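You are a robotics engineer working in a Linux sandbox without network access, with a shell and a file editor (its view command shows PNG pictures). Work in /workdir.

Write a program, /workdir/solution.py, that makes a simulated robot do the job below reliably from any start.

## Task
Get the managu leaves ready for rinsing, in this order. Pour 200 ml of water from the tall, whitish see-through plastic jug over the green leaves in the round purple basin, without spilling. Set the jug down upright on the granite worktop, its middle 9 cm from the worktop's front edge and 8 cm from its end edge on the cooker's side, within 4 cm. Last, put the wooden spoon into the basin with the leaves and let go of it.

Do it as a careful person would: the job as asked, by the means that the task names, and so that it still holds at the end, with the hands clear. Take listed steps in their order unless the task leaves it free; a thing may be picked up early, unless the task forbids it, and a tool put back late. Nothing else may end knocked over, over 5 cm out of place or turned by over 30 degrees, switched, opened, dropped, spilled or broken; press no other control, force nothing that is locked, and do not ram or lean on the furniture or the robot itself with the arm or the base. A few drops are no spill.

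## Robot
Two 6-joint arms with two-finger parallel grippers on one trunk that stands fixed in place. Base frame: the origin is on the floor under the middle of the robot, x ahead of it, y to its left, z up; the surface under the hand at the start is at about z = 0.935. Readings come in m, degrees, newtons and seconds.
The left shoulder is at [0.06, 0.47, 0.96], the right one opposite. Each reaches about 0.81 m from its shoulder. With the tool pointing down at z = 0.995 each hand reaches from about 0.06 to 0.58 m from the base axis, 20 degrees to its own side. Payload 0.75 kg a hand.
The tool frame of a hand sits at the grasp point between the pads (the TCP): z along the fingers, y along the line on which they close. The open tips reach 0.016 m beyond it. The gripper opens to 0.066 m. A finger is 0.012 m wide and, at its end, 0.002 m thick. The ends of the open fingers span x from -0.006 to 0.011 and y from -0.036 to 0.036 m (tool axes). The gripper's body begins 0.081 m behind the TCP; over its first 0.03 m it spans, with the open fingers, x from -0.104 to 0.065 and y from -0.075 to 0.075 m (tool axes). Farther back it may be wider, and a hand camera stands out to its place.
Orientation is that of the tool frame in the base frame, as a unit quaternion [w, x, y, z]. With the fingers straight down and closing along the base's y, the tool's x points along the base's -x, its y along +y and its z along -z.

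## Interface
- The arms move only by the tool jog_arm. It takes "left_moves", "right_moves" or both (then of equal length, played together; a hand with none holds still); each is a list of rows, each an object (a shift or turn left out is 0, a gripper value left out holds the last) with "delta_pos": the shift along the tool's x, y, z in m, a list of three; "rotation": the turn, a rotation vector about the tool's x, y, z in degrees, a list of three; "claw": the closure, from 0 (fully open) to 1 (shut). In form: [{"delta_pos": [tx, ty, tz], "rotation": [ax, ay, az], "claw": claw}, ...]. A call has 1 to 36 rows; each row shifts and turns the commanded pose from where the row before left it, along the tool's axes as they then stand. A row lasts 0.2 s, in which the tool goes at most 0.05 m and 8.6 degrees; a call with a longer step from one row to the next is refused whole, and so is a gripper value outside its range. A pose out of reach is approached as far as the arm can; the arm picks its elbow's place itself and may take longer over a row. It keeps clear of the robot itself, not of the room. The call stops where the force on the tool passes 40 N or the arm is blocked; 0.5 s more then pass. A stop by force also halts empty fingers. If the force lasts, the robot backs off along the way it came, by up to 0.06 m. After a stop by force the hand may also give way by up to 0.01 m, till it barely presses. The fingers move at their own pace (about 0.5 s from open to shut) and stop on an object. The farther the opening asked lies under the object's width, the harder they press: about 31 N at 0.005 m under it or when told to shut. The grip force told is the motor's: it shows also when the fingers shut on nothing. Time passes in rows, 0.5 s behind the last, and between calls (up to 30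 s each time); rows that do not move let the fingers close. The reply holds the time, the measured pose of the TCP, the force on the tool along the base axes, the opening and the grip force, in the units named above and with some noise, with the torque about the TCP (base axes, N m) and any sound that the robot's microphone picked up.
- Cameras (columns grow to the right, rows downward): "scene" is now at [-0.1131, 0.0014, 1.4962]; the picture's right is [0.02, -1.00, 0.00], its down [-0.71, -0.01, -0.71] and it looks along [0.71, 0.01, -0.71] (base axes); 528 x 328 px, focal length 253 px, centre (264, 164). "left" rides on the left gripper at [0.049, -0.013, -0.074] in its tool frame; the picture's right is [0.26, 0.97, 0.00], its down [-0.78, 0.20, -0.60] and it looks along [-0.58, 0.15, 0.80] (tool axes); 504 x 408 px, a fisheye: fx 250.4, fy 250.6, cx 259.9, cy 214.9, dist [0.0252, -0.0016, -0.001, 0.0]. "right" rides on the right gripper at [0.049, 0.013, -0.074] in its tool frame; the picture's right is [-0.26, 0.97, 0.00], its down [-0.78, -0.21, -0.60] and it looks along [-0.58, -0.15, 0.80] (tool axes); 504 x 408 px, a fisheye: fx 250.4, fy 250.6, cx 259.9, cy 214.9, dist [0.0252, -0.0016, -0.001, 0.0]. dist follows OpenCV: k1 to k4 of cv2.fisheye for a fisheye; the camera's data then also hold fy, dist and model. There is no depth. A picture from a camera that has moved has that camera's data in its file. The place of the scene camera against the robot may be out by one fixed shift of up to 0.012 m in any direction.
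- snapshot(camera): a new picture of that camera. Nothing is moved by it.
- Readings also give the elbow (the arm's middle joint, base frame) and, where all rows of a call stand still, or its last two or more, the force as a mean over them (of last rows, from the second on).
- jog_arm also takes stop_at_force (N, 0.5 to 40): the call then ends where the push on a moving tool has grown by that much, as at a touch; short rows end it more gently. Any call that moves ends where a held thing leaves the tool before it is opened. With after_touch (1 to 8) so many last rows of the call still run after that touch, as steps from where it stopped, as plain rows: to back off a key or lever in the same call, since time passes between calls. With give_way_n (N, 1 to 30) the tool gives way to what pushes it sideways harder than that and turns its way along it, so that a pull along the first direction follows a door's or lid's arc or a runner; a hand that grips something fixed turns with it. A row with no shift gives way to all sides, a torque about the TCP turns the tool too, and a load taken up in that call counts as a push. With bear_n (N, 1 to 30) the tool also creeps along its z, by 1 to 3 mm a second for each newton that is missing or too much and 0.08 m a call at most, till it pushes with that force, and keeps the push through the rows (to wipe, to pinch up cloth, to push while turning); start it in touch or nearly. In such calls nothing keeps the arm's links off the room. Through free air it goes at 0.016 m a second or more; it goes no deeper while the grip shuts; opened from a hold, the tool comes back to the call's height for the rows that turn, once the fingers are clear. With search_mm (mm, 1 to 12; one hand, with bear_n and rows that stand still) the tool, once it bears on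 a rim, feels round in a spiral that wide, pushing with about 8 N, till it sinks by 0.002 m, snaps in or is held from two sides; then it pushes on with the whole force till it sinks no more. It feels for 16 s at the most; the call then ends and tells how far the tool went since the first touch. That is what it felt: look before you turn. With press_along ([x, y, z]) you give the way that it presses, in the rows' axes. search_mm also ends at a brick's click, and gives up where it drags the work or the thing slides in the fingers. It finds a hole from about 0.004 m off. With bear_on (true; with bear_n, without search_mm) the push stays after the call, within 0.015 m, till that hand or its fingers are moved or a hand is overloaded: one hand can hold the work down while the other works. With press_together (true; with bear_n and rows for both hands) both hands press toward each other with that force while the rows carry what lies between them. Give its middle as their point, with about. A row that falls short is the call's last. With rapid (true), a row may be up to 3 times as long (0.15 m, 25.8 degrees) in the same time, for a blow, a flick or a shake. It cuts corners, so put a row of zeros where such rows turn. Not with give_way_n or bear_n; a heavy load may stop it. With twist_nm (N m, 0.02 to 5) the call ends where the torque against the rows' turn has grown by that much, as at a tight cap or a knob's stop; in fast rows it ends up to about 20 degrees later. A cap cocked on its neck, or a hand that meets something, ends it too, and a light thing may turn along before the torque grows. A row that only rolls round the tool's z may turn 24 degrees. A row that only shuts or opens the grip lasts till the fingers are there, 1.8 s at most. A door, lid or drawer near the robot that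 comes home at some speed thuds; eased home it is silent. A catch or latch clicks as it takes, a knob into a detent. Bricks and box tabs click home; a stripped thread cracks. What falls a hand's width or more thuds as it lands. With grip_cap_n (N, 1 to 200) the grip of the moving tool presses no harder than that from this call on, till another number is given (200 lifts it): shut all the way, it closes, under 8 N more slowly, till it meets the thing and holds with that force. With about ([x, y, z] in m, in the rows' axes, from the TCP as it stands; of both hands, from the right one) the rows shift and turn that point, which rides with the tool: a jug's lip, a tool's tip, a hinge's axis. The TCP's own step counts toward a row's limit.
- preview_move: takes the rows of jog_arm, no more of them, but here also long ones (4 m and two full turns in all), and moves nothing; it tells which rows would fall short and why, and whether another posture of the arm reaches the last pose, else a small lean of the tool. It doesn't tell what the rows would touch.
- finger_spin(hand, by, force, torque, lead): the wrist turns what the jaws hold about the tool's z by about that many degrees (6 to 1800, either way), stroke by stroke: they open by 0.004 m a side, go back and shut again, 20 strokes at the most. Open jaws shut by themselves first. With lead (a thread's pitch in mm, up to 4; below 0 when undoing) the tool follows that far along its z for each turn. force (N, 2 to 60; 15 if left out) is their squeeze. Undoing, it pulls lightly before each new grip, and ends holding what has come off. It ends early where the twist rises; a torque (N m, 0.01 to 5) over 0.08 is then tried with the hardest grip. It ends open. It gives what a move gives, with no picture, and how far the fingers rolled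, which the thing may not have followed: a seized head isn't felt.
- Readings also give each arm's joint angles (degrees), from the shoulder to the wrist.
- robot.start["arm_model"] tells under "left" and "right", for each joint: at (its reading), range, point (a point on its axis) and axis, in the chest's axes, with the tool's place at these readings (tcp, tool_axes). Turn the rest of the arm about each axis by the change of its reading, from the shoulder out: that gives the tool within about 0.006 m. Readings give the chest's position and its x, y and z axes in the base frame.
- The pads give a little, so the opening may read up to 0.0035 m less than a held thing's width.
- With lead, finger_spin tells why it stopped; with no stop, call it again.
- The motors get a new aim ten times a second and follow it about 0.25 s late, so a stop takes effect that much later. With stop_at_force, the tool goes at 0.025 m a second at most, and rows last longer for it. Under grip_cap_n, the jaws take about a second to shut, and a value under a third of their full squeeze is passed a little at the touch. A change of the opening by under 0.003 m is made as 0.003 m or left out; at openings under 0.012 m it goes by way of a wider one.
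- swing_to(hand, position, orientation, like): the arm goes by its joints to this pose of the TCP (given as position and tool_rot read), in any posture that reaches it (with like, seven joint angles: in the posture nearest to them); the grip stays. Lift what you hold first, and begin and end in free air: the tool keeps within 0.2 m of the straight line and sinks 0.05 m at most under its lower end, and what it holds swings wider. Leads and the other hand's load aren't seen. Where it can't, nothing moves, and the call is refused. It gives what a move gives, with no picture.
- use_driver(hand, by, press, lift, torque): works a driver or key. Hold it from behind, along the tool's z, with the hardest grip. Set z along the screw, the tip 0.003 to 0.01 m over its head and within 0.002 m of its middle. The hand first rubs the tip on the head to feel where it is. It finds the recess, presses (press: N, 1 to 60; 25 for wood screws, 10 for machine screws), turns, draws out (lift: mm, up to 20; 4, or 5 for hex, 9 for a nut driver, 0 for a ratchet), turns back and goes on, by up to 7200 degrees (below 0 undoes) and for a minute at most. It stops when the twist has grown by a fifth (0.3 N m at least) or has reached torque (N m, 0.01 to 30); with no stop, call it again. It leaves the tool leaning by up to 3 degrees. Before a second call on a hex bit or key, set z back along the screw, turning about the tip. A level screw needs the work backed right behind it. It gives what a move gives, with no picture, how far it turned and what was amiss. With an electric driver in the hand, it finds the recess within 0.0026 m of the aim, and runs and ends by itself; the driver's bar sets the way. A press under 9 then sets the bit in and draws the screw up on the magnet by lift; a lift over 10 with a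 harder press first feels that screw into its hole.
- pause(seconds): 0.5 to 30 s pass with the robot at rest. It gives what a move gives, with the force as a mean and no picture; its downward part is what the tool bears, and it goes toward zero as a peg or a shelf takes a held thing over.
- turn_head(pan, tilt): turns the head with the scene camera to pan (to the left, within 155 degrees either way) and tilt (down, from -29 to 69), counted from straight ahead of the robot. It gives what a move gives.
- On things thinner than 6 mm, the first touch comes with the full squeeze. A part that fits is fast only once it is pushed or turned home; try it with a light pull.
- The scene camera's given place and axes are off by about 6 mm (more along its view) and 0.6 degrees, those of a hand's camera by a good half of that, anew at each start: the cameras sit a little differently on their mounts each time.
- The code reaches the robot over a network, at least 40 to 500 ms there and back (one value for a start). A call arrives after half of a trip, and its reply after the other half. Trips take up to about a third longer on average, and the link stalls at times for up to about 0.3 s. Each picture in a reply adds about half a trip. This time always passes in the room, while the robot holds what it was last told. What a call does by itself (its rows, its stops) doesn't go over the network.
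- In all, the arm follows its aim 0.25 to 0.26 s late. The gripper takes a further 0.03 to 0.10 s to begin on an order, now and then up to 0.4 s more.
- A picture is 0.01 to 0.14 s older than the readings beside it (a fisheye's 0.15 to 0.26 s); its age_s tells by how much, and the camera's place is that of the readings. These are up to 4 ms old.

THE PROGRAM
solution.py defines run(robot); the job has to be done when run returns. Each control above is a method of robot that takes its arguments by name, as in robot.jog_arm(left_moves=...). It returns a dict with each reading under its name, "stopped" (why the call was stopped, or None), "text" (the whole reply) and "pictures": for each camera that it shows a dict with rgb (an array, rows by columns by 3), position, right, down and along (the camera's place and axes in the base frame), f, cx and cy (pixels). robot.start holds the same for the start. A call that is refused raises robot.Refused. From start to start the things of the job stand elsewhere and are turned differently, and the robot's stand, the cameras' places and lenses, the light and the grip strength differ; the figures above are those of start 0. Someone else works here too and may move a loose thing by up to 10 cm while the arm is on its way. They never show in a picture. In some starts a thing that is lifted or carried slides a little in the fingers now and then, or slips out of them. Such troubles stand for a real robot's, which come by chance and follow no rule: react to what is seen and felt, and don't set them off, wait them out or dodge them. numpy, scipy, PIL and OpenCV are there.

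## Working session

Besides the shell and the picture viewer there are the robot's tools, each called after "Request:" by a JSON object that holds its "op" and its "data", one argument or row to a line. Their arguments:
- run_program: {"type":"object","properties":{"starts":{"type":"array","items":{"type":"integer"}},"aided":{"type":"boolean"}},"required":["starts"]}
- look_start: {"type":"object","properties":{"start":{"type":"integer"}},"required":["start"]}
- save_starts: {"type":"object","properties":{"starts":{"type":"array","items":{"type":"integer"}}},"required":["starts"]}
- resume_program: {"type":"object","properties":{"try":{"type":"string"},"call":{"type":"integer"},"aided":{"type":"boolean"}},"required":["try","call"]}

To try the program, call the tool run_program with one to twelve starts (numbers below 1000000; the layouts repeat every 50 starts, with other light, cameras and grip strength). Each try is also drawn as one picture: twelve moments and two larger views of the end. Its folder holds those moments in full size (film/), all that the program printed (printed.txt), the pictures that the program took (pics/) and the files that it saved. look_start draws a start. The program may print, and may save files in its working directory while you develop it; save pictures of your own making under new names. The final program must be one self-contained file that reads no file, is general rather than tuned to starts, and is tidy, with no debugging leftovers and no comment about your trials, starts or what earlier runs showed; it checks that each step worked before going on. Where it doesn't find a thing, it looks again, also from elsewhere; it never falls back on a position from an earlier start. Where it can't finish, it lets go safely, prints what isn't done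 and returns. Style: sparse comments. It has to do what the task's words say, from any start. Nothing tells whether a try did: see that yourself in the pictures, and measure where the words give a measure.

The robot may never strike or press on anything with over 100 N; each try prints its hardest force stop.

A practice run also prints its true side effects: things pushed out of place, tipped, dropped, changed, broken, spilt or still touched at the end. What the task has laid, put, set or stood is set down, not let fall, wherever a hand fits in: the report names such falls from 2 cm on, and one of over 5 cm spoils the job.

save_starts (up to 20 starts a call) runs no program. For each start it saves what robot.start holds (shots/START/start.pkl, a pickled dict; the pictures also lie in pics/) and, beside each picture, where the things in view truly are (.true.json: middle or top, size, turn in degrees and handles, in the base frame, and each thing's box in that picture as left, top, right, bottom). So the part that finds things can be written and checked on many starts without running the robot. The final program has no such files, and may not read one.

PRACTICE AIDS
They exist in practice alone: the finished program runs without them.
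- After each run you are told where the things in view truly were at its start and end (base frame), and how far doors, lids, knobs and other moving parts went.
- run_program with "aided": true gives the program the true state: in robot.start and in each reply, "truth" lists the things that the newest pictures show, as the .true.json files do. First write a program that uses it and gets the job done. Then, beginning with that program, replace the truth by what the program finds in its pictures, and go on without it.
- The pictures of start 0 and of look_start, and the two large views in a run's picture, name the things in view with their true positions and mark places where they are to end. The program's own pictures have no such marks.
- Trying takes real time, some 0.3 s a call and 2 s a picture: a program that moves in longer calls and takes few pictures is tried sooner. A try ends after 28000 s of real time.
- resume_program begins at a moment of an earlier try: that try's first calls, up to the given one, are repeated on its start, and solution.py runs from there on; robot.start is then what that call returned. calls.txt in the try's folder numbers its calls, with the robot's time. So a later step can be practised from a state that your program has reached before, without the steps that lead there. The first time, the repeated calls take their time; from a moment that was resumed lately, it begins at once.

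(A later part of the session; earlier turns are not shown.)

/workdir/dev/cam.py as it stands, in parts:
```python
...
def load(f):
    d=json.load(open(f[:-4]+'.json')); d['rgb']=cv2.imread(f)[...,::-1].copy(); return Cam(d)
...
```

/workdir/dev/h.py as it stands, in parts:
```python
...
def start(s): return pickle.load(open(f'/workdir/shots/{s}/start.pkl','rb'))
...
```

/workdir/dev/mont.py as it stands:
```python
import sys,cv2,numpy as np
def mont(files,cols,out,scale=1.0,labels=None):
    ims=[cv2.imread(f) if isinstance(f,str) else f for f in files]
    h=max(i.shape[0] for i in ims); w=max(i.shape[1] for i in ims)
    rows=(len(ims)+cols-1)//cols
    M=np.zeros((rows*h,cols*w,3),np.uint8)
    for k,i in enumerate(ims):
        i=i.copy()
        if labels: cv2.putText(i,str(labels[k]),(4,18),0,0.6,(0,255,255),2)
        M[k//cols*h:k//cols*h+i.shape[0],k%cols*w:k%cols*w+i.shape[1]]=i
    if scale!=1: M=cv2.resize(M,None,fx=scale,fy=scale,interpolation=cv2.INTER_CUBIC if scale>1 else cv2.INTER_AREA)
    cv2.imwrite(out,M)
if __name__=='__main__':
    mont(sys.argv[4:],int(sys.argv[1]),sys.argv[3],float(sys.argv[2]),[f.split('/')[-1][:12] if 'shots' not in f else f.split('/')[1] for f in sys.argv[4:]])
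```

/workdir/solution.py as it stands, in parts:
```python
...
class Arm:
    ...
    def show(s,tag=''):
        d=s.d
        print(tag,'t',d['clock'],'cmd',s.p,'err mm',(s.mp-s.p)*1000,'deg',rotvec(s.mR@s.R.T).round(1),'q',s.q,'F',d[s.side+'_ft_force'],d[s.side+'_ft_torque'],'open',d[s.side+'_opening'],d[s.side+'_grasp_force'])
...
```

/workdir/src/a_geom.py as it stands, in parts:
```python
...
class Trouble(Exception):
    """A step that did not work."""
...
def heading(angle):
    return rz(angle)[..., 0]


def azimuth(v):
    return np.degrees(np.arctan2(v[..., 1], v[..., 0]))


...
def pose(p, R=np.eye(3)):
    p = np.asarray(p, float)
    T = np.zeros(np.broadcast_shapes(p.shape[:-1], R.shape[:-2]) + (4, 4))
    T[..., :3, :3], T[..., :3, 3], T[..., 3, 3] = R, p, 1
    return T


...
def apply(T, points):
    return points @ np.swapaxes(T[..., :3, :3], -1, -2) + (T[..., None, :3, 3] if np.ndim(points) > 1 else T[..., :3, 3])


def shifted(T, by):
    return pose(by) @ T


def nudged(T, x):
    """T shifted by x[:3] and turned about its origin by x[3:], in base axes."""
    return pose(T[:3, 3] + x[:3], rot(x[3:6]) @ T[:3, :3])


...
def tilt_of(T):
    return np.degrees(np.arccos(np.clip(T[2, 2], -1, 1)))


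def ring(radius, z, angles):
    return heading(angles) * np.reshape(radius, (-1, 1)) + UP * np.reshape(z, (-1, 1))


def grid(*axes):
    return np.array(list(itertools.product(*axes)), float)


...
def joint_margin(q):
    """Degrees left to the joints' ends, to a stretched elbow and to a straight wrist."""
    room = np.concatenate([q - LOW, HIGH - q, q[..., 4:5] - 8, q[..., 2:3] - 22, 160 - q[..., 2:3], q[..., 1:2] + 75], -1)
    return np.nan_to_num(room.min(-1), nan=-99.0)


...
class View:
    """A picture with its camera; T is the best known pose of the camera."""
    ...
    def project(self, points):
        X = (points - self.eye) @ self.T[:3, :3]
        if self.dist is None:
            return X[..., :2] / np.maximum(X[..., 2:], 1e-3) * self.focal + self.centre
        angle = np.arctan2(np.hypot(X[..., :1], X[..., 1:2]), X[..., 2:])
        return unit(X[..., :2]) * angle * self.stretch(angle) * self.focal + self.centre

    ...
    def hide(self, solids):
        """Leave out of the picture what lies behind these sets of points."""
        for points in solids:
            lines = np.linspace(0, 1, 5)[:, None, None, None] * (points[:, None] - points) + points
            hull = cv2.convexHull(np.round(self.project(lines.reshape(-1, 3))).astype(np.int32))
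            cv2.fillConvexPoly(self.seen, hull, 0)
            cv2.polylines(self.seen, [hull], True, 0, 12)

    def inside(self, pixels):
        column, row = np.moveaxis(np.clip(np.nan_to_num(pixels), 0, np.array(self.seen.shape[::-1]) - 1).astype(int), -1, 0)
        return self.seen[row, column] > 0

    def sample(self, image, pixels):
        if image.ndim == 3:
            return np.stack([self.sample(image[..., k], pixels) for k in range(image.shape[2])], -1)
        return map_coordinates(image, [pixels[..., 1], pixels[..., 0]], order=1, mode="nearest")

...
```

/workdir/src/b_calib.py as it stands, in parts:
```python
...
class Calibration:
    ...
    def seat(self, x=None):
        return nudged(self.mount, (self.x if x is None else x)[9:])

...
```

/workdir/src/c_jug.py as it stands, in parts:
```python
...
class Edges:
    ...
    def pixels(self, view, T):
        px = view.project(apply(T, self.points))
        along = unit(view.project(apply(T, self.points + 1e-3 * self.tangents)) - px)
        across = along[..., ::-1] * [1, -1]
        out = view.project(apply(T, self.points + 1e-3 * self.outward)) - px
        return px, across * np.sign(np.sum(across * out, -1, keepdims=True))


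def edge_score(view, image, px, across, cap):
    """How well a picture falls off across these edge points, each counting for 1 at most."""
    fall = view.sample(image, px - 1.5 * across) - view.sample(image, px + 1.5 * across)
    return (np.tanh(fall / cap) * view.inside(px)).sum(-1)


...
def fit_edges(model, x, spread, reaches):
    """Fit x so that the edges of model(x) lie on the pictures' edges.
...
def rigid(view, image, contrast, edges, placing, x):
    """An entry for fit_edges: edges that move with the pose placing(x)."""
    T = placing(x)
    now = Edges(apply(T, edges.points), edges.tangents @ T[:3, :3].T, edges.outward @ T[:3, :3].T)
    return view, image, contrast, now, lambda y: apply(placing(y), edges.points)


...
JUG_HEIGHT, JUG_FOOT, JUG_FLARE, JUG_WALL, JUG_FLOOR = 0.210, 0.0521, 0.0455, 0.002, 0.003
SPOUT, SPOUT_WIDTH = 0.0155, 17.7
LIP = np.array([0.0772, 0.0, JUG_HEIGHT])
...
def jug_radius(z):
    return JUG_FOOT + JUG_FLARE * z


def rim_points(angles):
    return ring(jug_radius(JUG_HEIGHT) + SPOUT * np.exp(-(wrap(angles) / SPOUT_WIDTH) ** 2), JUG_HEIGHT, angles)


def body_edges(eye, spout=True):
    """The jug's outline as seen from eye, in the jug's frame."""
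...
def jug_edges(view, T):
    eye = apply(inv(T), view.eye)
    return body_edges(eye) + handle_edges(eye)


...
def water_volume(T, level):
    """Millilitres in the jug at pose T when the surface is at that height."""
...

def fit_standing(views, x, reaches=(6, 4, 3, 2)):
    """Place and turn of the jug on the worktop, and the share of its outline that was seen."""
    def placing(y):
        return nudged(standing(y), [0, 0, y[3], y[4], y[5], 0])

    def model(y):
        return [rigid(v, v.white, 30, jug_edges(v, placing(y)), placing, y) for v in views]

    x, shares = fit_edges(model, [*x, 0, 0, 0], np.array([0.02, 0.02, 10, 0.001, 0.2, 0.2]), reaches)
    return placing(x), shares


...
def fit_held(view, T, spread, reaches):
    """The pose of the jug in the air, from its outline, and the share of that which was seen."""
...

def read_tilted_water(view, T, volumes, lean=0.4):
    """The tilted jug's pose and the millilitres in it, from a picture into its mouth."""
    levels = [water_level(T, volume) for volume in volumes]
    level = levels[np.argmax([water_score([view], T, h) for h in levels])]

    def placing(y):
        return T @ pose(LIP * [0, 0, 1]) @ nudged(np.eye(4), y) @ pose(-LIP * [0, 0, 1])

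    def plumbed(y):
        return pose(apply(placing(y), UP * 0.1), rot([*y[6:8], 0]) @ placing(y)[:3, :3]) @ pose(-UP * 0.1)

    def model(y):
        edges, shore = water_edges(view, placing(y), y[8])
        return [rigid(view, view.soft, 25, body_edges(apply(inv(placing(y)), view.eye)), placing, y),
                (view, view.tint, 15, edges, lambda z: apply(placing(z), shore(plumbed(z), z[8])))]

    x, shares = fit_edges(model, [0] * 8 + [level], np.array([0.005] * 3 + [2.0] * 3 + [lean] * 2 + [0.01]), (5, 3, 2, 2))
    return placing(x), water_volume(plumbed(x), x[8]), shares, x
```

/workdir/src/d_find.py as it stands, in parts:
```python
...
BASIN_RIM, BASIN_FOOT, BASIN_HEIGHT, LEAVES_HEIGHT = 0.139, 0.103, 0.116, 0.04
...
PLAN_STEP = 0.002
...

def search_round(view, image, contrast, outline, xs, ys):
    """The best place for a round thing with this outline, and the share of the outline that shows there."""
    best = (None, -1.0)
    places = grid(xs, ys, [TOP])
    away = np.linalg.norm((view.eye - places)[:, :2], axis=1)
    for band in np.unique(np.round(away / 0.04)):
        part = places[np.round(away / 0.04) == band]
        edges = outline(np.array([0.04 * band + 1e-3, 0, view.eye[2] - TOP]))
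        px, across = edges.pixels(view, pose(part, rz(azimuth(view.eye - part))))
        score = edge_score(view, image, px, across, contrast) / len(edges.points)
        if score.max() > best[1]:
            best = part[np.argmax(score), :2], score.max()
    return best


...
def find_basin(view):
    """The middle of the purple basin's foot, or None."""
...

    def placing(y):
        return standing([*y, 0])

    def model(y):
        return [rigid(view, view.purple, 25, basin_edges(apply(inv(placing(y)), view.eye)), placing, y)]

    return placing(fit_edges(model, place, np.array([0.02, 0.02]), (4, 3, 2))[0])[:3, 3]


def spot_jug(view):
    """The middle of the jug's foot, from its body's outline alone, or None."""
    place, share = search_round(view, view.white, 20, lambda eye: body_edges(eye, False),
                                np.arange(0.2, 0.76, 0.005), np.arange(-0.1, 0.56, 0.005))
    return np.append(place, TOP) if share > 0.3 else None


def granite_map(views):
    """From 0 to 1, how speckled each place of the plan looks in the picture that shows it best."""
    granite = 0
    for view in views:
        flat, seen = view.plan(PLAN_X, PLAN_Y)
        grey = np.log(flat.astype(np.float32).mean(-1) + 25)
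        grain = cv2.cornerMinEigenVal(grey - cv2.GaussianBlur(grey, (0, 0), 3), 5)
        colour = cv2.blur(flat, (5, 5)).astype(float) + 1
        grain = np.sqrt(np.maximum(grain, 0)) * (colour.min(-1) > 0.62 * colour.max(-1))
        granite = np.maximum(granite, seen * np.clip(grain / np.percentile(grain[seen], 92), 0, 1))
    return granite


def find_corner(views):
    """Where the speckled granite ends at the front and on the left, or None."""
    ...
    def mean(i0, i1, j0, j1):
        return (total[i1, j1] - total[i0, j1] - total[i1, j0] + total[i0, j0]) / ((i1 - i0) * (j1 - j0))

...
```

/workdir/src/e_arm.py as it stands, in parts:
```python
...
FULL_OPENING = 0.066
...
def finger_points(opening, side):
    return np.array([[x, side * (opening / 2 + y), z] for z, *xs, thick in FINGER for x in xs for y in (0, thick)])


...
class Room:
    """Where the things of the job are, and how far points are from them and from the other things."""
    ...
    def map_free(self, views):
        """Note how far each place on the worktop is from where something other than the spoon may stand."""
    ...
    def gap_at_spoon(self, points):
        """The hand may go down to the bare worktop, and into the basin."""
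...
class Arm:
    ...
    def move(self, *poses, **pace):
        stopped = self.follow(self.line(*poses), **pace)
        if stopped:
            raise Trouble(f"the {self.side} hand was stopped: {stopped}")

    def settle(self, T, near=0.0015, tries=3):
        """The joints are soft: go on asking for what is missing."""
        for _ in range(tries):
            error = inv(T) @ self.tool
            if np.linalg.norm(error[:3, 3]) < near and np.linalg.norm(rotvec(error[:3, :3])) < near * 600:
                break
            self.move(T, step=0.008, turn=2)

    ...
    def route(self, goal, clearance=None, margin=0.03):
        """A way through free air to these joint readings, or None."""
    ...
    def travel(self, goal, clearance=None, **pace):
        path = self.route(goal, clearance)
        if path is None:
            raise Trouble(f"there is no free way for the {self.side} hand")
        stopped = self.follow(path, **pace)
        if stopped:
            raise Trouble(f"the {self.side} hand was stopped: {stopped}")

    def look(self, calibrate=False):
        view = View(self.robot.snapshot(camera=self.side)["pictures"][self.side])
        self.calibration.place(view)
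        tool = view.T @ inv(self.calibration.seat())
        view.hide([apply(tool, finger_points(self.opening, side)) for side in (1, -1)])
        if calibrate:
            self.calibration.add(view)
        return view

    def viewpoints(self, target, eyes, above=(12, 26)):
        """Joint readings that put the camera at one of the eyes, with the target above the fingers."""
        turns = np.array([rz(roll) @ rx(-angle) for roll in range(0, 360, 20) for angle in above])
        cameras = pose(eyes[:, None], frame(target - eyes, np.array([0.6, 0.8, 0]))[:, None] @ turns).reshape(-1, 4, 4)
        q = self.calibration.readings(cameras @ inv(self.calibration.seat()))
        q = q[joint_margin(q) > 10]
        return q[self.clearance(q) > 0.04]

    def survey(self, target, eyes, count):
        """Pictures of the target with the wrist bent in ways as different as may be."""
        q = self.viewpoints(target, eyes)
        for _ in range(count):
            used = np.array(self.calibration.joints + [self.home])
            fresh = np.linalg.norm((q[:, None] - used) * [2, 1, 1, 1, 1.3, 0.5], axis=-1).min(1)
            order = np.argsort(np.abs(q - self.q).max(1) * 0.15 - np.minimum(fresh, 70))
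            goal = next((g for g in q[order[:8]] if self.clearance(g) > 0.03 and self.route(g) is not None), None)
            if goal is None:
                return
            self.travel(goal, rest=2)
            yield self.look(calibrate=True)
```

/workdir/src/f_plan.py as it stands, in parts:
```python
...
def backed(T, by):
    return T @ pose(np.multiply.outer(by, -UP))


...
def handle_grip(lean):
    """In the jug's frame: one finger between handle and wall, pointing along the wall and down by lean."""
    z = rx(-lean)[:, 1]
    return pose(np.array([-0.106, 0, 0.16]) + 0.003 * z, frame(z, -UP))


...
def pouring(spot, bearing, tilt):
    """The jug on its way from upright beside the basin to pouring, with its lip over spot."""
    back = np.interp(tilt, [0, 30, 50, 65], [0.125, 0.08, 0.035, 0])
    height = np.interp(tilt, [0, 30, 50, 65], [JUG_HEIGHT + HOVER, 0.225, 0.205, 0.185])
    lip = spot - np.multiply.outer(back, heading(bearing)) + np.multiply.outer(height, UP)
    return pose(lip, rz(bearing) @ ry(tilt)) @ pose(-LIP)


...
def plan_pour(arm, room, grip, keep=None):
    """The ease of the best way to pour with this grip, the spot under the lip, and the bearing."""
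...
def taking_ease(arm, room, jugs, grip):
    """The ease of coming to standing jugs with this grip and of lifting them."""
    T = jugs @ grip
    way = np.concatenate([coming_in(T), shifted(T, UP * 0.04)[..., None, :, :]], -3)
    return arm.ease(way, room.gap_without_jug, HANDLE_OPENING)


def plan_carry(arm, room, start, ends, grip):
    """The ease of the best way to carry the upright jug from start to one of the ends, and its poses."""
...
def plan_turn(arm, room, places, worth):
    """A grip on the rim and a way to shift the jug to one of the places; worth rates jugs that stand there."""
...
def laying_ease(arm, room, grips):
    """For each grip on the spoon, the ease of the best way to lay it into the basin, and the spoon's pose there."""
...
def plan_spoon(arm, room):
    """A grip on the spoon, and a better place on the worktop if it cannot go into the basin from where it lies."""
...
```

```bash
cd /workdir; python3 - <<'E'
p='/workdir/src/d_find.py'; s=open(p).read()
s=s.replace("""        score = edge_score(view, image, px, across, contrast) / len(edges.points)
""","""        score = edge_score(view, image, px, across * leeway(view, part[0]), contrast) / len(edges.points)
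""")
s=s.replace("""def search_round(""","""def leeway(view, place):
    \"\"\"How much wider than usual to look across an edge, to allow for a few millimetres at this place.\"\"\"
    return max(1.0, 0.003 * view.focal[0] / np.linalg.norm(view.eye - place - 0.1 * UP))


def search_round(""")
a=s.index("def spot_jug"); b=s.index("def granite_map")
s=s[:a]+'''def spot_jug(view, near=(0.48, 0.23), within=0.32):
    """The middle of the jug's foot, from its body's outline alone, or None."""
    span = np.arange(-within, within, 0.005)
    place, share = search_round(view, view.white, 20, lambda eye: body_edges(eye, False), near[0] + span, near[1] + span)
    return np.append(place, TOP) if share > 0.3 else None


def jug_score(view, T, edges):
    px, across = edges.pixels(view, T)
    return edge_score(view, view.white, px, across * leeway(view, T[:3, 3]), 20) / max(view.inside(px).sum(), 40)


def find_jug(views, near):
    """The standing jug's pose from those pictures that agree with the newest, and how many they are."""
    place = spot_jug(views[-1], near, 0.13)
    if place is None:
        return None, 0
    views = [v for v in views if jug_score(v, pose(place), body_edges(v.eye - place, False)) > 0.35]
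    turns = pose(place, rz(np.arange(0.0, 360.0, 4.0)))
    T = turns[np.argmax([sum(jug_score(v, T, jug_edges(v, T)) for v in views) for T in turns])]
    T, shares = fit_standing(views, T) if views else (None, [])
    return T, sum(share > 0.45 for share in shares)


'''+s[b:]
s+='''

def spoon_offset(view, spoon):
    """How far to the left of this pose the spoon's handle shows, or None if it is not near."""
    sideways = np.arange(-0.03, 0.0301, 0.001)
    px = view.project(apply(spoon, grid(np.arange(-0.14, 0.06, 0.004), sideways, [0]))).reshape(-1, len(sideways), 2)
    seen = view.inside(px)
    orange = view.sample(view.orange, px)
    orange = np.clip((orange - np.median(orange[seen])) / 50, 0, 1) * seen if seen.any() else 0 * orange
    profile = orange.sum(0) / np.maximum(seen.sum(0), 6)
    wood = profile > 0.5
    return np.average(sideways[wood], weights=profile[wood]) if 5 < wood.sum() < 22 and not wood[[0, -1]].any() else None


def wood_in_basin(view, basin):
    """The area of wood that shows through the basin's mouth."""
    places = grid(*[np.arange(-0.12, 0.12, PLAN_STEP)] * 2, [BASIN_HEIGHT])
    px = view.project(basin + places[np.hypot(places[:, 0], places[:, 1]) < 0.12])
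    colour = view.sample(view.soft, px)
    return PLAN_STEP ** 2 * np.sum((view.sample(view.orange, px) > 25) & (colour[:, 0] > 1.1 * colour[:, 1]) & view.inside(px))
'''
open(p,'w').write(s)

p='/workdir/src/c_jug.py'; s=open(p).read()
s=s.replace("def fit_standing(views, x, reaches","def fit_standing(views, T, reaches").replace("fit_edges(model, [*x, 0, 0, 0], np","fit_edges(model, [*T[:2, 3], azimuth(T[:3, 0]), 0, 0, 0], np")
s=s.replace("""def read_tilted_water(view, T, volumes, lean=0.4):""","""def read_tilted_water(view, T, volumes, lean=0.5):""")
s=s.replace("""    def placing(y):
        return T @ pose(UP * 0.15) @ nudged(np.eye(4), y) @ pose(-UP * 0.15)

    def model(y):
        return [rigid(view, view.soft, 25, body_edges(apply(inv(placing(y)), view.eye)), placing, y)]

    x, shares = fit_edges(model, np.zeros(6), np.repeat(spread, 3), reaches)
    return placing(x), shares[0]
""","""    def placing(y):
        return T @ pose(UP * 0.15) @ nudged(np.eye(4), y) @ pose(-UP * 0.15)

    def model(y):
        return [rigid(view, view.soft, 25, body_edges(apply(inv(placing(y)), view.eye)), placing, y)]

    x, shares = fit_edges(model, np.zeros(6), np.repeat(spread, 3), reaches)
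    return placing(x), shares[0]


def find_held(view, T):
    \"\"\"The pose of the jug that hangs by its handle about at T, or None.\"\"\"
    hinge = pose([-0.106, 0, 0.16])
    changes = grid(np.arange(-0.008, 0.009, 0.004), [0], np.arange(-0.024, 0.009, 0.004), [0], range(-6, 13, 3), range(-21, 22, 3))
    jugs = T @ hinge @ pose(changes[:, :3], rz(changes[:, 5]) @ ry(changes[:, 4])) @ inv(hinge)
    px, across = body_edges(apply(inv(T), view.eye)).pixels(view, jugs)
    score = edge_score(view, view.white, px, across * leeway(view, T[:3, 3]), 20)
    T, share = max((fit_held(view, jugs[k], (0.006, 3), (5, 3, 2, 2)) for k in np.argsort(-score)[:24:6]), key=lambda fit: fit[1])
    return T if share > 0.5 else None


def capacity(T):
    \"\"\"The millilitres that the jug keeps at this pose; the water leaves it at the root of the spout.\"\"\"
    return water_volume(T, apply(T, ring(jug_radius(SPOUT_ROOT) - JUG_WALL, SPOUT_ROOT, np.arange(-30, 31, 5.0)))[:, 2].min())


def tilt_to_keep(volume):
    tilts = np.arange(88.0, 40.0, -1.5)
    return np.interp(volume, [capacity(pose(np.zeros(3), ry(tilt))) for tilt in tilts], tilts)
""")
s=s.replace("SPOUT, SPOUT_WIDTH = 0.0155, 17.7","SPOUT, SPOUT_WIDTH, SPOUT_ROOT = 0.0155, 17.7, 0.17")
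open(p,'w').write(s)

p='/workdir/src/e_arm.py'; s=open(p).read()
s=s.replace("""    def survey(self""","""    def watch(self, points, eyes):
        \"\"\"Go where the camera, at one of the eyes, has all these points in sight.\"\"\"
        lens = self.hooded(View(self.robot.start["pictures"][self.side]))
        spare = cv2.distanceTransform(lens.seen, cv2.DIST_L2, 5)
        q = self.viewpoints(points.mean(0), eyes, (10, 20, 26, 32))
        px = lens.project(apply(lens.T @ inv(self.calibration.tool(q) @ self.calibration.seat()), points))
        sight = np.minimum(lens.sample(spare, px), 20)
        worth = sight.min(1) + 2 * sight.mean(1) + np.minimum(joint_margin(q), 20) / 2 - np.abs(q - self.q).sum(1) / 60
        self.visit(q[np.argsort(-worth)])

    def visit(self, choices):
        \"\"\"Go to the first of these joint readings to which there is a free way.\"\"\"
        goal = next((q for q in choices[:10] if self.clearance(q) > 0.03 and self.route(q) is not None), None)
        if goal is None:
            raise Trouble(f"the {self.side} hand finds no place to look from")
        self.travel(goal, rest=3)

    def survey(self""")
a=s.index("            order = np.argsort(np.abs(q - self.q)")
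s=s[:a]+'''            self.visit(q[np.argsort(np.abs(q - self.q).max(1) * 0.15 - np.minimum(fresh, 70))])
            yield self.look(calibrate=True)
'''
a=s.index("    def look(self"); b=s.index("    def viewpoints")
s=s[:a]+'''    def hooded(self, view):
        """The view in its true place, without what the fingers hide."""
        tool = self.calibration.place(view).T @ inv(self.calibration.seat())
        view.hide([apply(tool, finger_points(self.opening, side)) for side in (1, -1)])
        return view

    def look(self, calibrate=False):
        view = self.hooded(View(self.robot.snapshot(camera=self.side)["pictures"][self.side]))
        if calibrate:
            self.calibration.add(view)
        return view

'''+s[b:]
open(p,'w').write(s)
E
cat > src/g_job.py <<'E'


# ---------------------------------------------------------------- the job

WATER = 200.0
GOAL = np.array([0.09, -0.08, 0.0])
LEANS = (16, 8, 0)


def eyes_round(middle, radii, heights, bearings=range(0, 360, 30)):
    radius, height, bearing = grid(radii, heights, bearings).T
    return middle + ring(radius, height, bearing)


def apart(A, B):
    """How far the jug's points lie apart at these two poses, at the most."""
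    return np.linalg.norm(apply(A, JUG_POINTS) - apply(B, JUG_POINTS), axis=1).max()


class Job:
    def __init__(self, robot):
        self.robot = robot
        self.room = Room()
        self.left, self.right = (Arm(robot, side, self.room) for side in ("left", "right"))
        self.grip = None
        self.full = self.remaining = None

    # ---- looking

    def scene(self, find, what):
        """What find makes of the scene camera's picture; the head is turned until it makes something of it."""
        for head in (None, (0, 45), (18, 48), (-18, 48), (0, 34)):
            if head:
                self.robot.turn_head(pan=head[0], tilt=head[1])
            found = find(View(self.robot.snapshot(camera="scene")["pictures"]["scene"]))
            if found is not None:
                return found
        raise Trouble(f"{what} is not in sight")

    def look_round(self):
        def find(view):
            found = find_basin(view), spot_jug(view), find_corner([view])
            return None if any(thing is None for thing in found) else found

        self.room.basin, place, corner = self.scene(find, "the basin, the jug or the worktop's edge")
        self.room.jug, self.room.jug_turn_known = pose(place), False
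        if self.room.corner is None:
            self.room.corner = corner

    def calibrate(self):
        room = self.room
        self.look_round()
        beside = np.array([room.corner[0] + 0.16, room.basin[1] - 0.24, TOP])
        list(self.right.survey(beside, eyes_round(beside, (0.05, 0.15), (0.24, 0.32)), 5))
        self.right.travel(self.right.home)
        self.find_jug(6)
        for _ in range(3):
            corner = find_corner(self.left.calibration.views)
            if corner is not None and abs(corner[0] - room.corner[0]) < 0.06:
                room.corner = corner
                return
            list(self.left.survey(room.corner, eyes_round(room.corner, (0.05, 0.15), (0.25, 0.35)), 2))
        raise Trouble("the worktop's corner is not in sight")

    def find_jug(self, count=3):
        room, views = self.room, []
        for _ in range(4):
            place = room.jug[:3, 3]
            eyes = eyes_round(place, (0.08, 0.16, 0.24), (0.28, 0.34, 0.4))
            for view in self.left.survey(place + 0.12 * UP, eyes, count):
                views.append(view)
                seen = spot_jug(view, place, 0.13)
                if seen is not None and np.linalg.norm(seen - place) > 0.04:
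                    room.jug, room.jug_turn_known = pose(seen), False
                    break
            jug, agreeing = find_jug(views, room.jug[:3, 3])
            if agreeing >= 3:
                room.jug, room.jug_turn_known = jug, True
                return
            if jug is None:
                self.left.travel(self.left.home)
                self.look_round()
            count = 3 - agreeing
        raise Trouble("the jug does not stand in sight")

    def watch_jug(self, jugs):
        """Point the right camera at these poses of the upright jug."""
        place = jugs[:, :3, 3].mean(0)
        eyes = eyes_round(place, (0.3, 0.36, 0.42), (0.26, 0.32), range(-140, -69, 10))
        self.right.watch(apply(jugs, JUG_POINTS[::3]).reshape(-1, 3), eyes)

    def see_basin(self, view):
        basin = find_basin(view)
        self.room.basin = self.scene(find_basin, "the basin") if basin is None else basin

    def see_held(self, view):
        """The held jug's pose; notes how it now sits in the hand."""
        jug = find_held(view, self.left.tool @ inv(self.grip))
        if jug is None:
            raise Trouble("the jug does not show in the hand")
        self.grip = inv(jug) @ self.left.tool
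        return jug

    # ---- the jug

    def goal_poses(self):
        """The jug at its goal, turned in all ways; its middle lies a little toward the handle."""
        turns = rz(np.arange(-200.0, 0.0, 10.0))
        return pose(self.room.corner + GOAL + 0.008 * turns[..., 0], turns)

    def rate_grips(self):
        """A function that tells, for standing jugs, the ease of the whole job with each grip on the handle."""
        left, room = self.left, self.room
        grips = [handle_grip(lean) for lean in LEANS]
        onward = [min(plan_pour(left, room, g)[0], taking_ease(left, room, self.goal_poses(), g).max()) for g in grips]
        return lambda jugs: np.array([np.minimum(taking_ease(left, room, jugs, g), e) for g, e in zip(grips, onward)]), max(onward)

    def turn_jug(self, rate):
        """Take the jug by its rim and stand it so that its handle can be taken."""
        left, room = self.left, self.room
        here, goal = room.jug[:3, 3] * [1, 1, 0] + TOP * UP, room.corner + GOAL
        places = np.array([here, (here + goal) / 2, goal, goal + [0.06, 0, 0], goal + [0.12, 0, 0]])
        places = places[np.all((places - room.corner)[:, :2] * [1, -1] > 0.065, 1)]
        ease, grip, path = plan_turn(left, room, places, lambda jugs: rate(jugs).max(0))
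        if ease < 0.1:
            raise Trouble("the jug cannot be turned to the hand")
        left.grip(RIM_OPENING)
        above = backed(room.jug @ grip, 0.06)
        left.travel(left.calibration.readings(above))
        left.settle(above, 0.003)
        jug, shares = fit_standing([left.look()], room.jug)
        if shares[0] < 0.4 or apart(jug, room.jug) > 0.015:
            return
        take = room.jug @ grip
        left.move(backed(take, 0.035), step=0.015)
        left.settle(backed(take, 0.035))
        left.move(take, step=0.01)
        left.settle(take, 0.003, 1)
        left.grip(0)
        path = path @ inv(room.jug) @ left.tool
        room.jug, room.jug_turn_known = shifted(path[-1] @ inv(left.tool) @ room.jug, -HOVER * UP), False
        try:
            left.move(path[0], step=0.006)
            left.move(*path[1:], step=0.012, turn=4)
            left.move(shifted(path[-1], -(HOVER + 0.002) * UP), step=0.005, rest=2)
        finally:
            left.grip(RIM_OPENING)
            left.move(backed(left.tool, 0.06), step=0.015)

    def take_jug(self):
        """Hold the jug by its handle, a little above the worktop."""
        left, right, room = self.left, self.right, self.room
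        for _ in range(3):
            rate, top = self.rate_grips()
            ease = rate(room.jug[None])[:, 0] - 0.1 * (np.array(LEANS) != 8)
            if ease.max() > 0.55 * top:
                break
            self.turn_jug(rate)
            left.grip(FULL_OPENING)
            self.find_jug()
        if ease.max() < 0.1:
            raise Trouble("the jug's handle is out of reach")
        take = room.jug @ handle_grip(LEANS[np.argmax(ease)])
        left.grip(HANDLE_OPENING)
        right.grip(0.012)
        self.watch_jug(np.array([room.jug, shifted(room.jug, HOVER * UP)]))
        view = right.look()
        place = spot_jug(view, room.jug[:3, 3], 0.025)
        jug, shares = fit_standing([view], room.jug if place is None else pose(place, room.jug[:3, :3]))
        if shares[0] < 0.4 or apart(jug, room.jug) > 0.025:
            raise Trouble("the jug is not where it was")
        right.calibration.x[6:9] += (room.jug - jug)[:3, 3]
        self.see_basin(right.calibration.place(view))
        left.travel(left.calibration.readings(backed(take, STAND_OFF)))
        left.settle(backed(take, STAND_OFF), 0.003)
        left.move(backed(take, 0.04), step=0.012)
        left.settle(backed(take, 0.04))
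        jug, shares = fit_standing([right.look()], room.jug)
        if shares[0] < 0.3 or np.linalg.norm((jug - room.jug)[:3, 3]) > 0.005:
            left.move(backed(take, STAND_OFF), step=0.015)
            raise Trouble("the jug is not where it was")
        left.move(take, step=0.01)
        left.settle(take, 0.002, 2)
        left.grip(0)
        self.grip = inv(room.jug) @ left.tool
        if not 0.007 < left.opening < 0.026:
            raise Trouble("the fingers missed the jug's handle")
        left.move(shifted(left.tool, (HOVER + 0.008) * UP), step=0.006, rest=3)
        self.see_held(right.look())

    def carry(self, ends):
        ease, path = plan_carry(self.left, self.room, self.left.tool @ inv(self.grip), ends, self.grip)
        if ease < 0.05:
            raise Trouble("there is no free way for the jug")
        self.left.move(*(path[1:] @ self.grip), step=0.012, turn=3, rest=2)
        return path[-1]

    def tip(self, spot, bearing, to, **pace):
        """Tip the jug along its way, from the tilt that it has to this one."""
        now = tilt_of(self.left.tool @ inv(self.grip))
        self.left.move(*(pouring(spot, bearing, np.linspace(now, to, 2 + int(abs(to - now) / 5))[1:]) @ self.grip), **pace)

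    def read_water(self, volumes):
        for _ in range(3):
            view = self.right.look()
            jug, volume, shares, _ = read_tilted_water(view, self.see_held(view), volumes)
            if min(shares) > 0.6:
                self.grip = inv(jug) @ self.left.tool
                return jug, volume, view
        raise Trouble("the water in the jug cannot be seen")

    def pour(self):
        left, right, room = self.left, self.right, self.room
        ease, spot, bearing = plan_pour(left, room, self.grip)
        if ease < 0.05:
            raise Trouble("the basin is out of reach")
        self.carry(pouring(spot, bearing, np.zeros(1)))
        tipped = pouring(spot, bearing, np.array([58.0, 84.0]))
        room.jug, room.jug_turn_known = pose(spot - 0.05 * heading(bearing)), False
        eyes = eyes_round(apply(tipped[0], LIP), (0.15, 0.18), (0.17, 0.2), bearing + np.arange(-24, 25, 8))
        right.watch(apply(tipped, rim_points(np.arange(0, 360, 20.0))).reshape(-1, 3), eyes)
        self.tip(spot, bearing, 58, step=0.012, turn=2.5, rest=8)
        jug, volume, view = self.read_water(np.arange(60, 700, 12))
        readings = [volume]
        onset = tilt_to_keep(volume)
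        for short in (8, 5, 3):
            self.tip(spot, bearing, onset - short, step=0.004, turn=1, rest=8)
            jug, volume, view = self.read_water(np.mean(readings) + np.arange(-60, 61, 10))
            readings.append(volume)
        if self.full is None:
            self.full = np.mean(readings)
        for _ in range(25):
            excess = volume - (self.full - WATER)
            if excess < 5:
                break
            turn = tilt_to_keep(volume - min(0.6 * excess + 3, 45)) - tilt_to_keep(capacity(jug))
            hinge = pose(apply(jug, LIP), rz(bearing))
            left.move(hinge @ pose(np.zeros(3), ry(np.clip(turn, 0.15, 2))) @ inv(hinge) @ left.tool, turn=0.4, rest=16)
            jug, volume, view = self.read_water(volume + np.arange(-120, 31, 10))
        self.remaining = volume
        self.tip(spot, bearing, 0, step=0.012, turn=2.5)
        room.jug = None

    def set_jug_down(self):
        left, room = self.left, self.room
        goals = self.goal_poses()
        ease = taking_ease(left, room, goals, self.grip)
        hover = self.carry(shifted(goals[ease > min(0.8, ease.max() - 0.1)], HOVER * UP))
        room.jug, room.jug_turn_known = hover, True
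        self.watch_jug(np.array([hover, shifted(hover, -HOVER * UP)]))
        for height in (0.012, -0.005):
            self.see_held(self.right.look())
            left.move(shifted(hover, (height - HOVER) * UP) @ self.grip, step=0.004, turn=1, rest=3)
        room.jug = self.see_held(self.right.look())
        self.let_jug_go()

    def let_jug_go(self):
        self.left.grip(0.034)
        self.grip = None
        self.left.move(backed(self.left.tool, STAND_OFF), step=0.012)

    # ---- the spoon

    def find_spoon(self):
        right, room = self.right, self.room
        room.spoon = self.scene(find_spoon, "the spoon")
        right.grip(FULL_OPENING)
        middle = room.spoon[:3, 3]
        views = list(right.survey(middle, eyes_round(middle, (0.05, 0.12), (0.22, 0.3)), 2))
        right.watch(apply(room.spoon, SPOON_POINTS), eyes_round(middle, (0.01, 0.08, 0.15), (0.24, 0.3)))
        views.append(right.look(calibrate=True))
        spoon = find_spoon(views[-1])
        if spoon is None:
            raise Trouble("the spoon is not where it was")
        room.spoon = spoon
        room.map_free(views)
        right.watch(room.basin + ring(BASIN_RIM, BASIN_HEIGHT, np.arange(0, 360, 30.0)),
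                    eyes_round(room.basin, (0.2, 0.28), (0.3, 0.36)))
        self.see_basin(right.look(calibrate=True))

    def spoon_clearance(self, grip):
        def clearance(q):
            points = apply(self.right.calibration.tool(q) @ inv(grip), SPOON_POINTS)
            over_floor = points[..., 0].mean(-1) - self.room.corner[0]
            gap = np.minimum(self.room.gap_at_spoon(points), points[..., 2] - TOP).min(-1)
            return np.minimum(np.minimum(gap, over_floor), self.right.clearance(q, self.room.gap_at_spoon, 0.015))
        return clearance

    def empty_clearance(self, q):
        return self.right.clearance(q, self.room.gap_at_spoon, SPOON_OPENING)

    def take_spoon(self, grip):
        right, room = self.right, self.room
        right.grip(SPOON_OPENING)
        before = backed(room.spoon @ grip, 0.05)
        right.travel(right.calibration.readings(before), self.empty_clearance)
        right.settle(before, 0.002)
        offset = spoon_offset(right.look(), room.spoon)
        if offset is None or abs(offset) > 0.012:
            raise Trouble("the spoon is not where it was")
        room.spoon = room.spoon @ pose([0, offset, 0])
        take = room.spoon @ grip
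        right.move(backed(take, 0.02), step=0.01)
        right.settle(backed(take, 0.02))
        right.move(shifted(take, -0.003 * UP), step=0.005, rest=2)
        right.grip(0)
        right.move(shifted(take, 0.03 * UP), step=0.008, rest=1)
        if not 0.005 < right.opening < 0.022:
            raise Trouble("the fingers missed the spoon")

    def lay_spoon(self, grip, spoon):
        right = self.right
        there = spoon @ grip
        right.travel(right.calibration.readings(shifted(there, 0.035 * UP)), self.spoon_clearance(grip), step=0.02, turn=5)
        right.settle(shifted(there, 0.02 * UP), 0.002)
        right.move(shifted(there, -0.002 * UP), step=0.005, rest=2)
        right.grip(0.026)
        right.move(backed(right.tool, 0.05), step=0.01)

    def put_spoon_in(self):
        right, room = self.right, self.room
        for _ in range(3):
            self.find_spoon()
            ease, grip, better = plan_spoon(right, room)
            if grip is None:
                raise Trouble("the spoon is out of reach")
            self.take_spoon(grip)
            self.lay_spoon(grip, laying_ease(right, room, grip[None])[1][0] if better is None else better)
            right.travel(right.home, self.empty_clearance)
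            if better is None:
                return


def run(robot):
    job = Job(robot)
    job.calibrate()
    job.take_jug()
    job.pour()
    job.set_jug_down()
    job.left.travel(job.left.home)
    job.right.travel(job.right.home)
    job.put_spoon_in()
E
cat > dev/rec.py <<'E'


# ======== dev only
import pickle, time, traceback
np.set_printoptions(precision=3, suppress=True, linewidth=200)
class Rec:
    def __init__(s, robot):
        s.r=robot; s.start=robot.start; s.Refused=robot.Refused; s.log=[('start',{},robot.start)]; s.clock=0; s.truth={}; s.see(robot.start)
    def see(s,d):
        s.clock=d.get('clock',s.clock)
        for t in d.get('truth',[]) or []: s.truth[t['name']]=t
        if d.get('stopped'): say('STOPPED',d['stopped'])
        for k in d:
            if 'sound' in k or 'hear' in k or 'out of reach' in k: say('NOTE',k,d[k])
    def __getattr__(s,name):
        def f(**kw):
            d=getattr(s.r,name)(**kw); s.log.append((name,kw,d)); s.see(d); return d
        return f
REC=None
def say(*a):
    print('[%d %.0f]'%(len(REC.log)-1,REC.clock) if REC else '',*[('%.3f'%x if isinstance(x,float) else x) for x in a],flush=True)
def jp(T):
    return None if T is None else '(%.4f %.4f %.4f y%.1f t%.1f)'%(*T[:3,3],azimuth(T[:3,0]) if T[2,2]>.7 else azimuth(T[:3,2]),tilt_of(T))
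def tj():
    t=REC.truth.get('plastic jug')
    if not t: return ''
    if t['tilt']<10: return 'true(%.3f %.3f %.3f y%d t%d)'%(*(np.array(t['centre'])+.0166*heading(t['yaw']))[:2],t['foot_top_z'][0],t['yaw'],t['tilt'])
    return 'true(y%d t%d)'%(t['yaw'],t['tilt'])
def hook(name,show,cls=None):
    f=getattr(cls,name) if cls else globals()[name]
    def g(*a,**k):
        r=f(*a,**k)
        m=show(r,*a)
        if m is not None: say(name,m)
        return r
    setattr(cls,name,g) if cls else globals().__setitem__(name,g)
exec(HOOKS)
_run=run
def run(robot):
    global REC
    REC=Rec(robot); t0=time.process_time()
    try: _run(REC)
    except Exception: traceback.print_exc(limit=-4); print(traceback.format_exc().splitlines()[-1])
    finally:
        say('end cpu',time.process_time()-t0)
        if not hasattr(robot,'replay'): pickle.dump(REC.log,open('log.pkl','wb'))
E
cat > dev/hooks.py <<'E'
hook('find_jug',lambda r,*a:f'{jp(r[0])} n{r[1]} {tj()}')
hook('find_corner',lambda r,*a:f'{r}')
hook('find_basin',lambda r,*a:f"{r} true {REC.truth.get('purple basin',{}).get('centre')}")
hook('find_spoon',lambda r,*a:f"{jp(r)} true {[REC.truth.get('wooden spoon',{}).get(k) for k in ('centre','yaw')]}")
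hook('fit_standing',lambda r,*a:f'{jp(r[0])} {np.round(r[1],2)}')
hook('find_held',lambda r,v,T:f'{jp(r)} expected {jp(T)} {tj()}' if r is None or r[2,2]>.8 else None)
hook('read_tilted_water',lambda r,*a:f'V {r[1]:.1f} cap {capacity(r[0]):.1f} {jp(r[0])} {np.round(r[2],2)} {r[3][6:8]} {tj()}')
hook('plan_turn',lambda r,*a:f'{r[0]:.2f} {jp(r[2][-1]) if r[0] else None}')
hook('plan_carry',lambda r,*a:f'{r[0]:.2f} {jp(r[1][-1])}')
hook('plan_spoon',lambda r,*a:f'{r[0]:.2f} {None if r[1] is None else r[1][:3,2:].T.ravel()} {jp(r[2])}')
hook('spoon_offset',lambda r,*a:f'{r}')
hook('calibrate',lambda r,j:f'L {j.left.calibration.x} R {j.right.calibration.x}',Job)
hook('grip',lambda r,a,o:f'{a.side} {a.opening}' if o==0 else None,Arm)
hook('pour',lambda r,j:f'full {j.full} remaining {j.remaining}',Job)
E
cat > dev/build.sh <<'E'
#!/bin/bash
cd /workdir; cat src/[a-y]_*.py > solution.py
if [ "$1" != final ]; then python3 - "$@" <<'P'
import sys
h=open('dev/hooks.py').read()+''.join(open(f).read() for f in sys.argv[1:])
open('solution.py','a').write('\nHOOKS='+repr(h)+'\n'+open('dev/rec.py').read())
P
fi
python3 -m py_compile solution.py && wc -l solution.py
E
chmod +x dev/build.sh; cat > dev/replay.py <<'E'
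import sys,pickle
class Replay:
    replay=True
    class Refused(Exception): pass
    def __init__(s,f): s.log=pickle.load(open(f,'rb')); s.start=s.log[0][2]; s.i=0
    def __getattr__(s,name):
        def f(**kw):
            if name=='snapshot':
                s.i+=1
                while s.log[s.i][0]!='snapshot': s.i+=1
                assert s.log[s.i][1]==kw,(s.i,s.log[s.i][:2],kw)
            elif s.i+1<len(s.log) and s.log[s.i+1][0]==name: s.i+=1
            else:
                return next(d for n,k,d in s.log[s.i::-1] if n!='snapshot')
            return s.log[s.i][2]
        return f
if __name__=='__main__':
    G={}; exec(compile(open('/workdir/solution.py').read(),'/workdir/solution.py','exec'),G); G['run'](Replay(f'/workdir/runs/{sys.argv[1]}/log.pkl'))
E
dev/build.sh
```

```text
1553 solution.py
```

Request:
{"op": "run_program", "data": {
  "starts": [0],
  "aided": true
}}

```text
start 0: the program ran to its end; ended at 62 s after 28 calls; force stops 0; side effects: none; picture: runs/011_start0/film.png
truly, at the start (base frame, m): plastic jug middle [0.469, 0.314, 1.041], turned -86.0 degrees; purple basin middle [0.44, 0.039, 0.993], turned 88.0 degrees; granite worktop top [0.61, -0.18, 0.935], turned -180.0 degrees; wooden spoon middle [0.45, -0.25, 0.943], turned 180.0 degrees; sponge middle [0.36, -0.52, 0.951]; enamel mug middle [0.4, -0.4, 0.975], turned -140.0 degrees; cereal bowl middle [0.41, -0.66, 0.969], turned -180.0 degrees; enamel mug middle [0.53, -0.38, 0.975], turned -60.0 degrees; kettle switch middle [0.583, -0.647, 0.973], turned to 0.0 degrees (shut 0.0, open 14.0); kettle lid middle [0.681, -0.595, 1.15], turned to -0.0 degrees (shut 0.0, open 82.0); kettle middle [0.68, -0.623, 1.049], turned -90.0 degrees
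truly, at the end (base frame, m): plastic jug middle [0.469, 0.314, 1.041], turned -86.0 degrees; purple basin middle [0.44, 0.039, 0.993], turned 88.0 degrees; granite worktop top [0.61, -0.18, 0.935], turned -180.0 degrees; wooden spoon middle [0.45, -0.25, 0.943], turned 180.0 degrees; small plastic cup middle [0.646, -0.11, 0.986], turned 180.0 degrees; cutlery caddy middle [0.71, -0.118, 1.007], turned -180.0 degrees; oven mitt middle [0.725, 0.057, 0.954]; enamel mug middle [0.53, -0.38, 0.975], turned -60.0 degrees; enamel mug middle [0.4, -0.4, 0.975], turned -140.0 degrees
truly, parts that move: kettle switch turns from 0 (shut) to 14 (open) degrees: 0 at the start, 0 to 0 on the way, 0 at the end; kettle lid turns from 0 (shut) to 82 (open) degrees: -0 at the start, -0 to -0 on the way, -0 at the end; top counter drawer slides from 0 (shut) to 400 (open) mm: 0 at the start, 0 to 0 on the way, 0 at the end
[1 0] find_basin [0.426 0.044 0.935] true [0.44, 0.039, 0.993]
[1 0] find_corner [0.276 0.402 0.935]
[24 51] fit_standing (0.4727 0.2955 0.9378 y-85.4 t0.1) [0.78 0.52 0.46 0.81 0.98 0.87]
[24 51] find_jug (0.4727 0.2955 0.9378 y-85.4 t0.1) n6 true(0.470 0.297 0.935 y-86 t0)
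[24 51] find_corner [0.298 0.396 0.935]
[24 51] calibrate L [-0.001 -0.024  0.118 -1.91  -2.995 -6.302  0.     0.     0.     0.    -0.002 -0.001  0.573  0.004  0.079] R [ 0.    -0.054  0.158  4.822 -0.158  3.373 -0.     0.     0.001 -0.     0.001 -0.001  0.048  0.062  0.027]
[28 62] fit_standing (0.4493 0.2946 0.9364 y-79.4 t0.1) [0.62]
Traceback (most recent call last):
  File "solution.py", line 1549, in run
    try: _run(REC)
         ~~~~^^^^^
  File "solution.py", line 1500, in run
    job.take_jug()
    ~~~~~~~~~~~~^^
  File "solution.py", line 1334, in take_jug
    raise Trouble("the jug is not where it was")
<run_path>.Trouble: the jug is not where it was
<run_path>.Trouble: the jug is not where it was
[28 62] end cpu 12.413
```

```bash
cd /workdir; python3 dev/mont.py 4 0.9 dev/a.png $(ls runs/011_start0/pics/*t.png | grep -v 000_)
```

```text
(no output)
```

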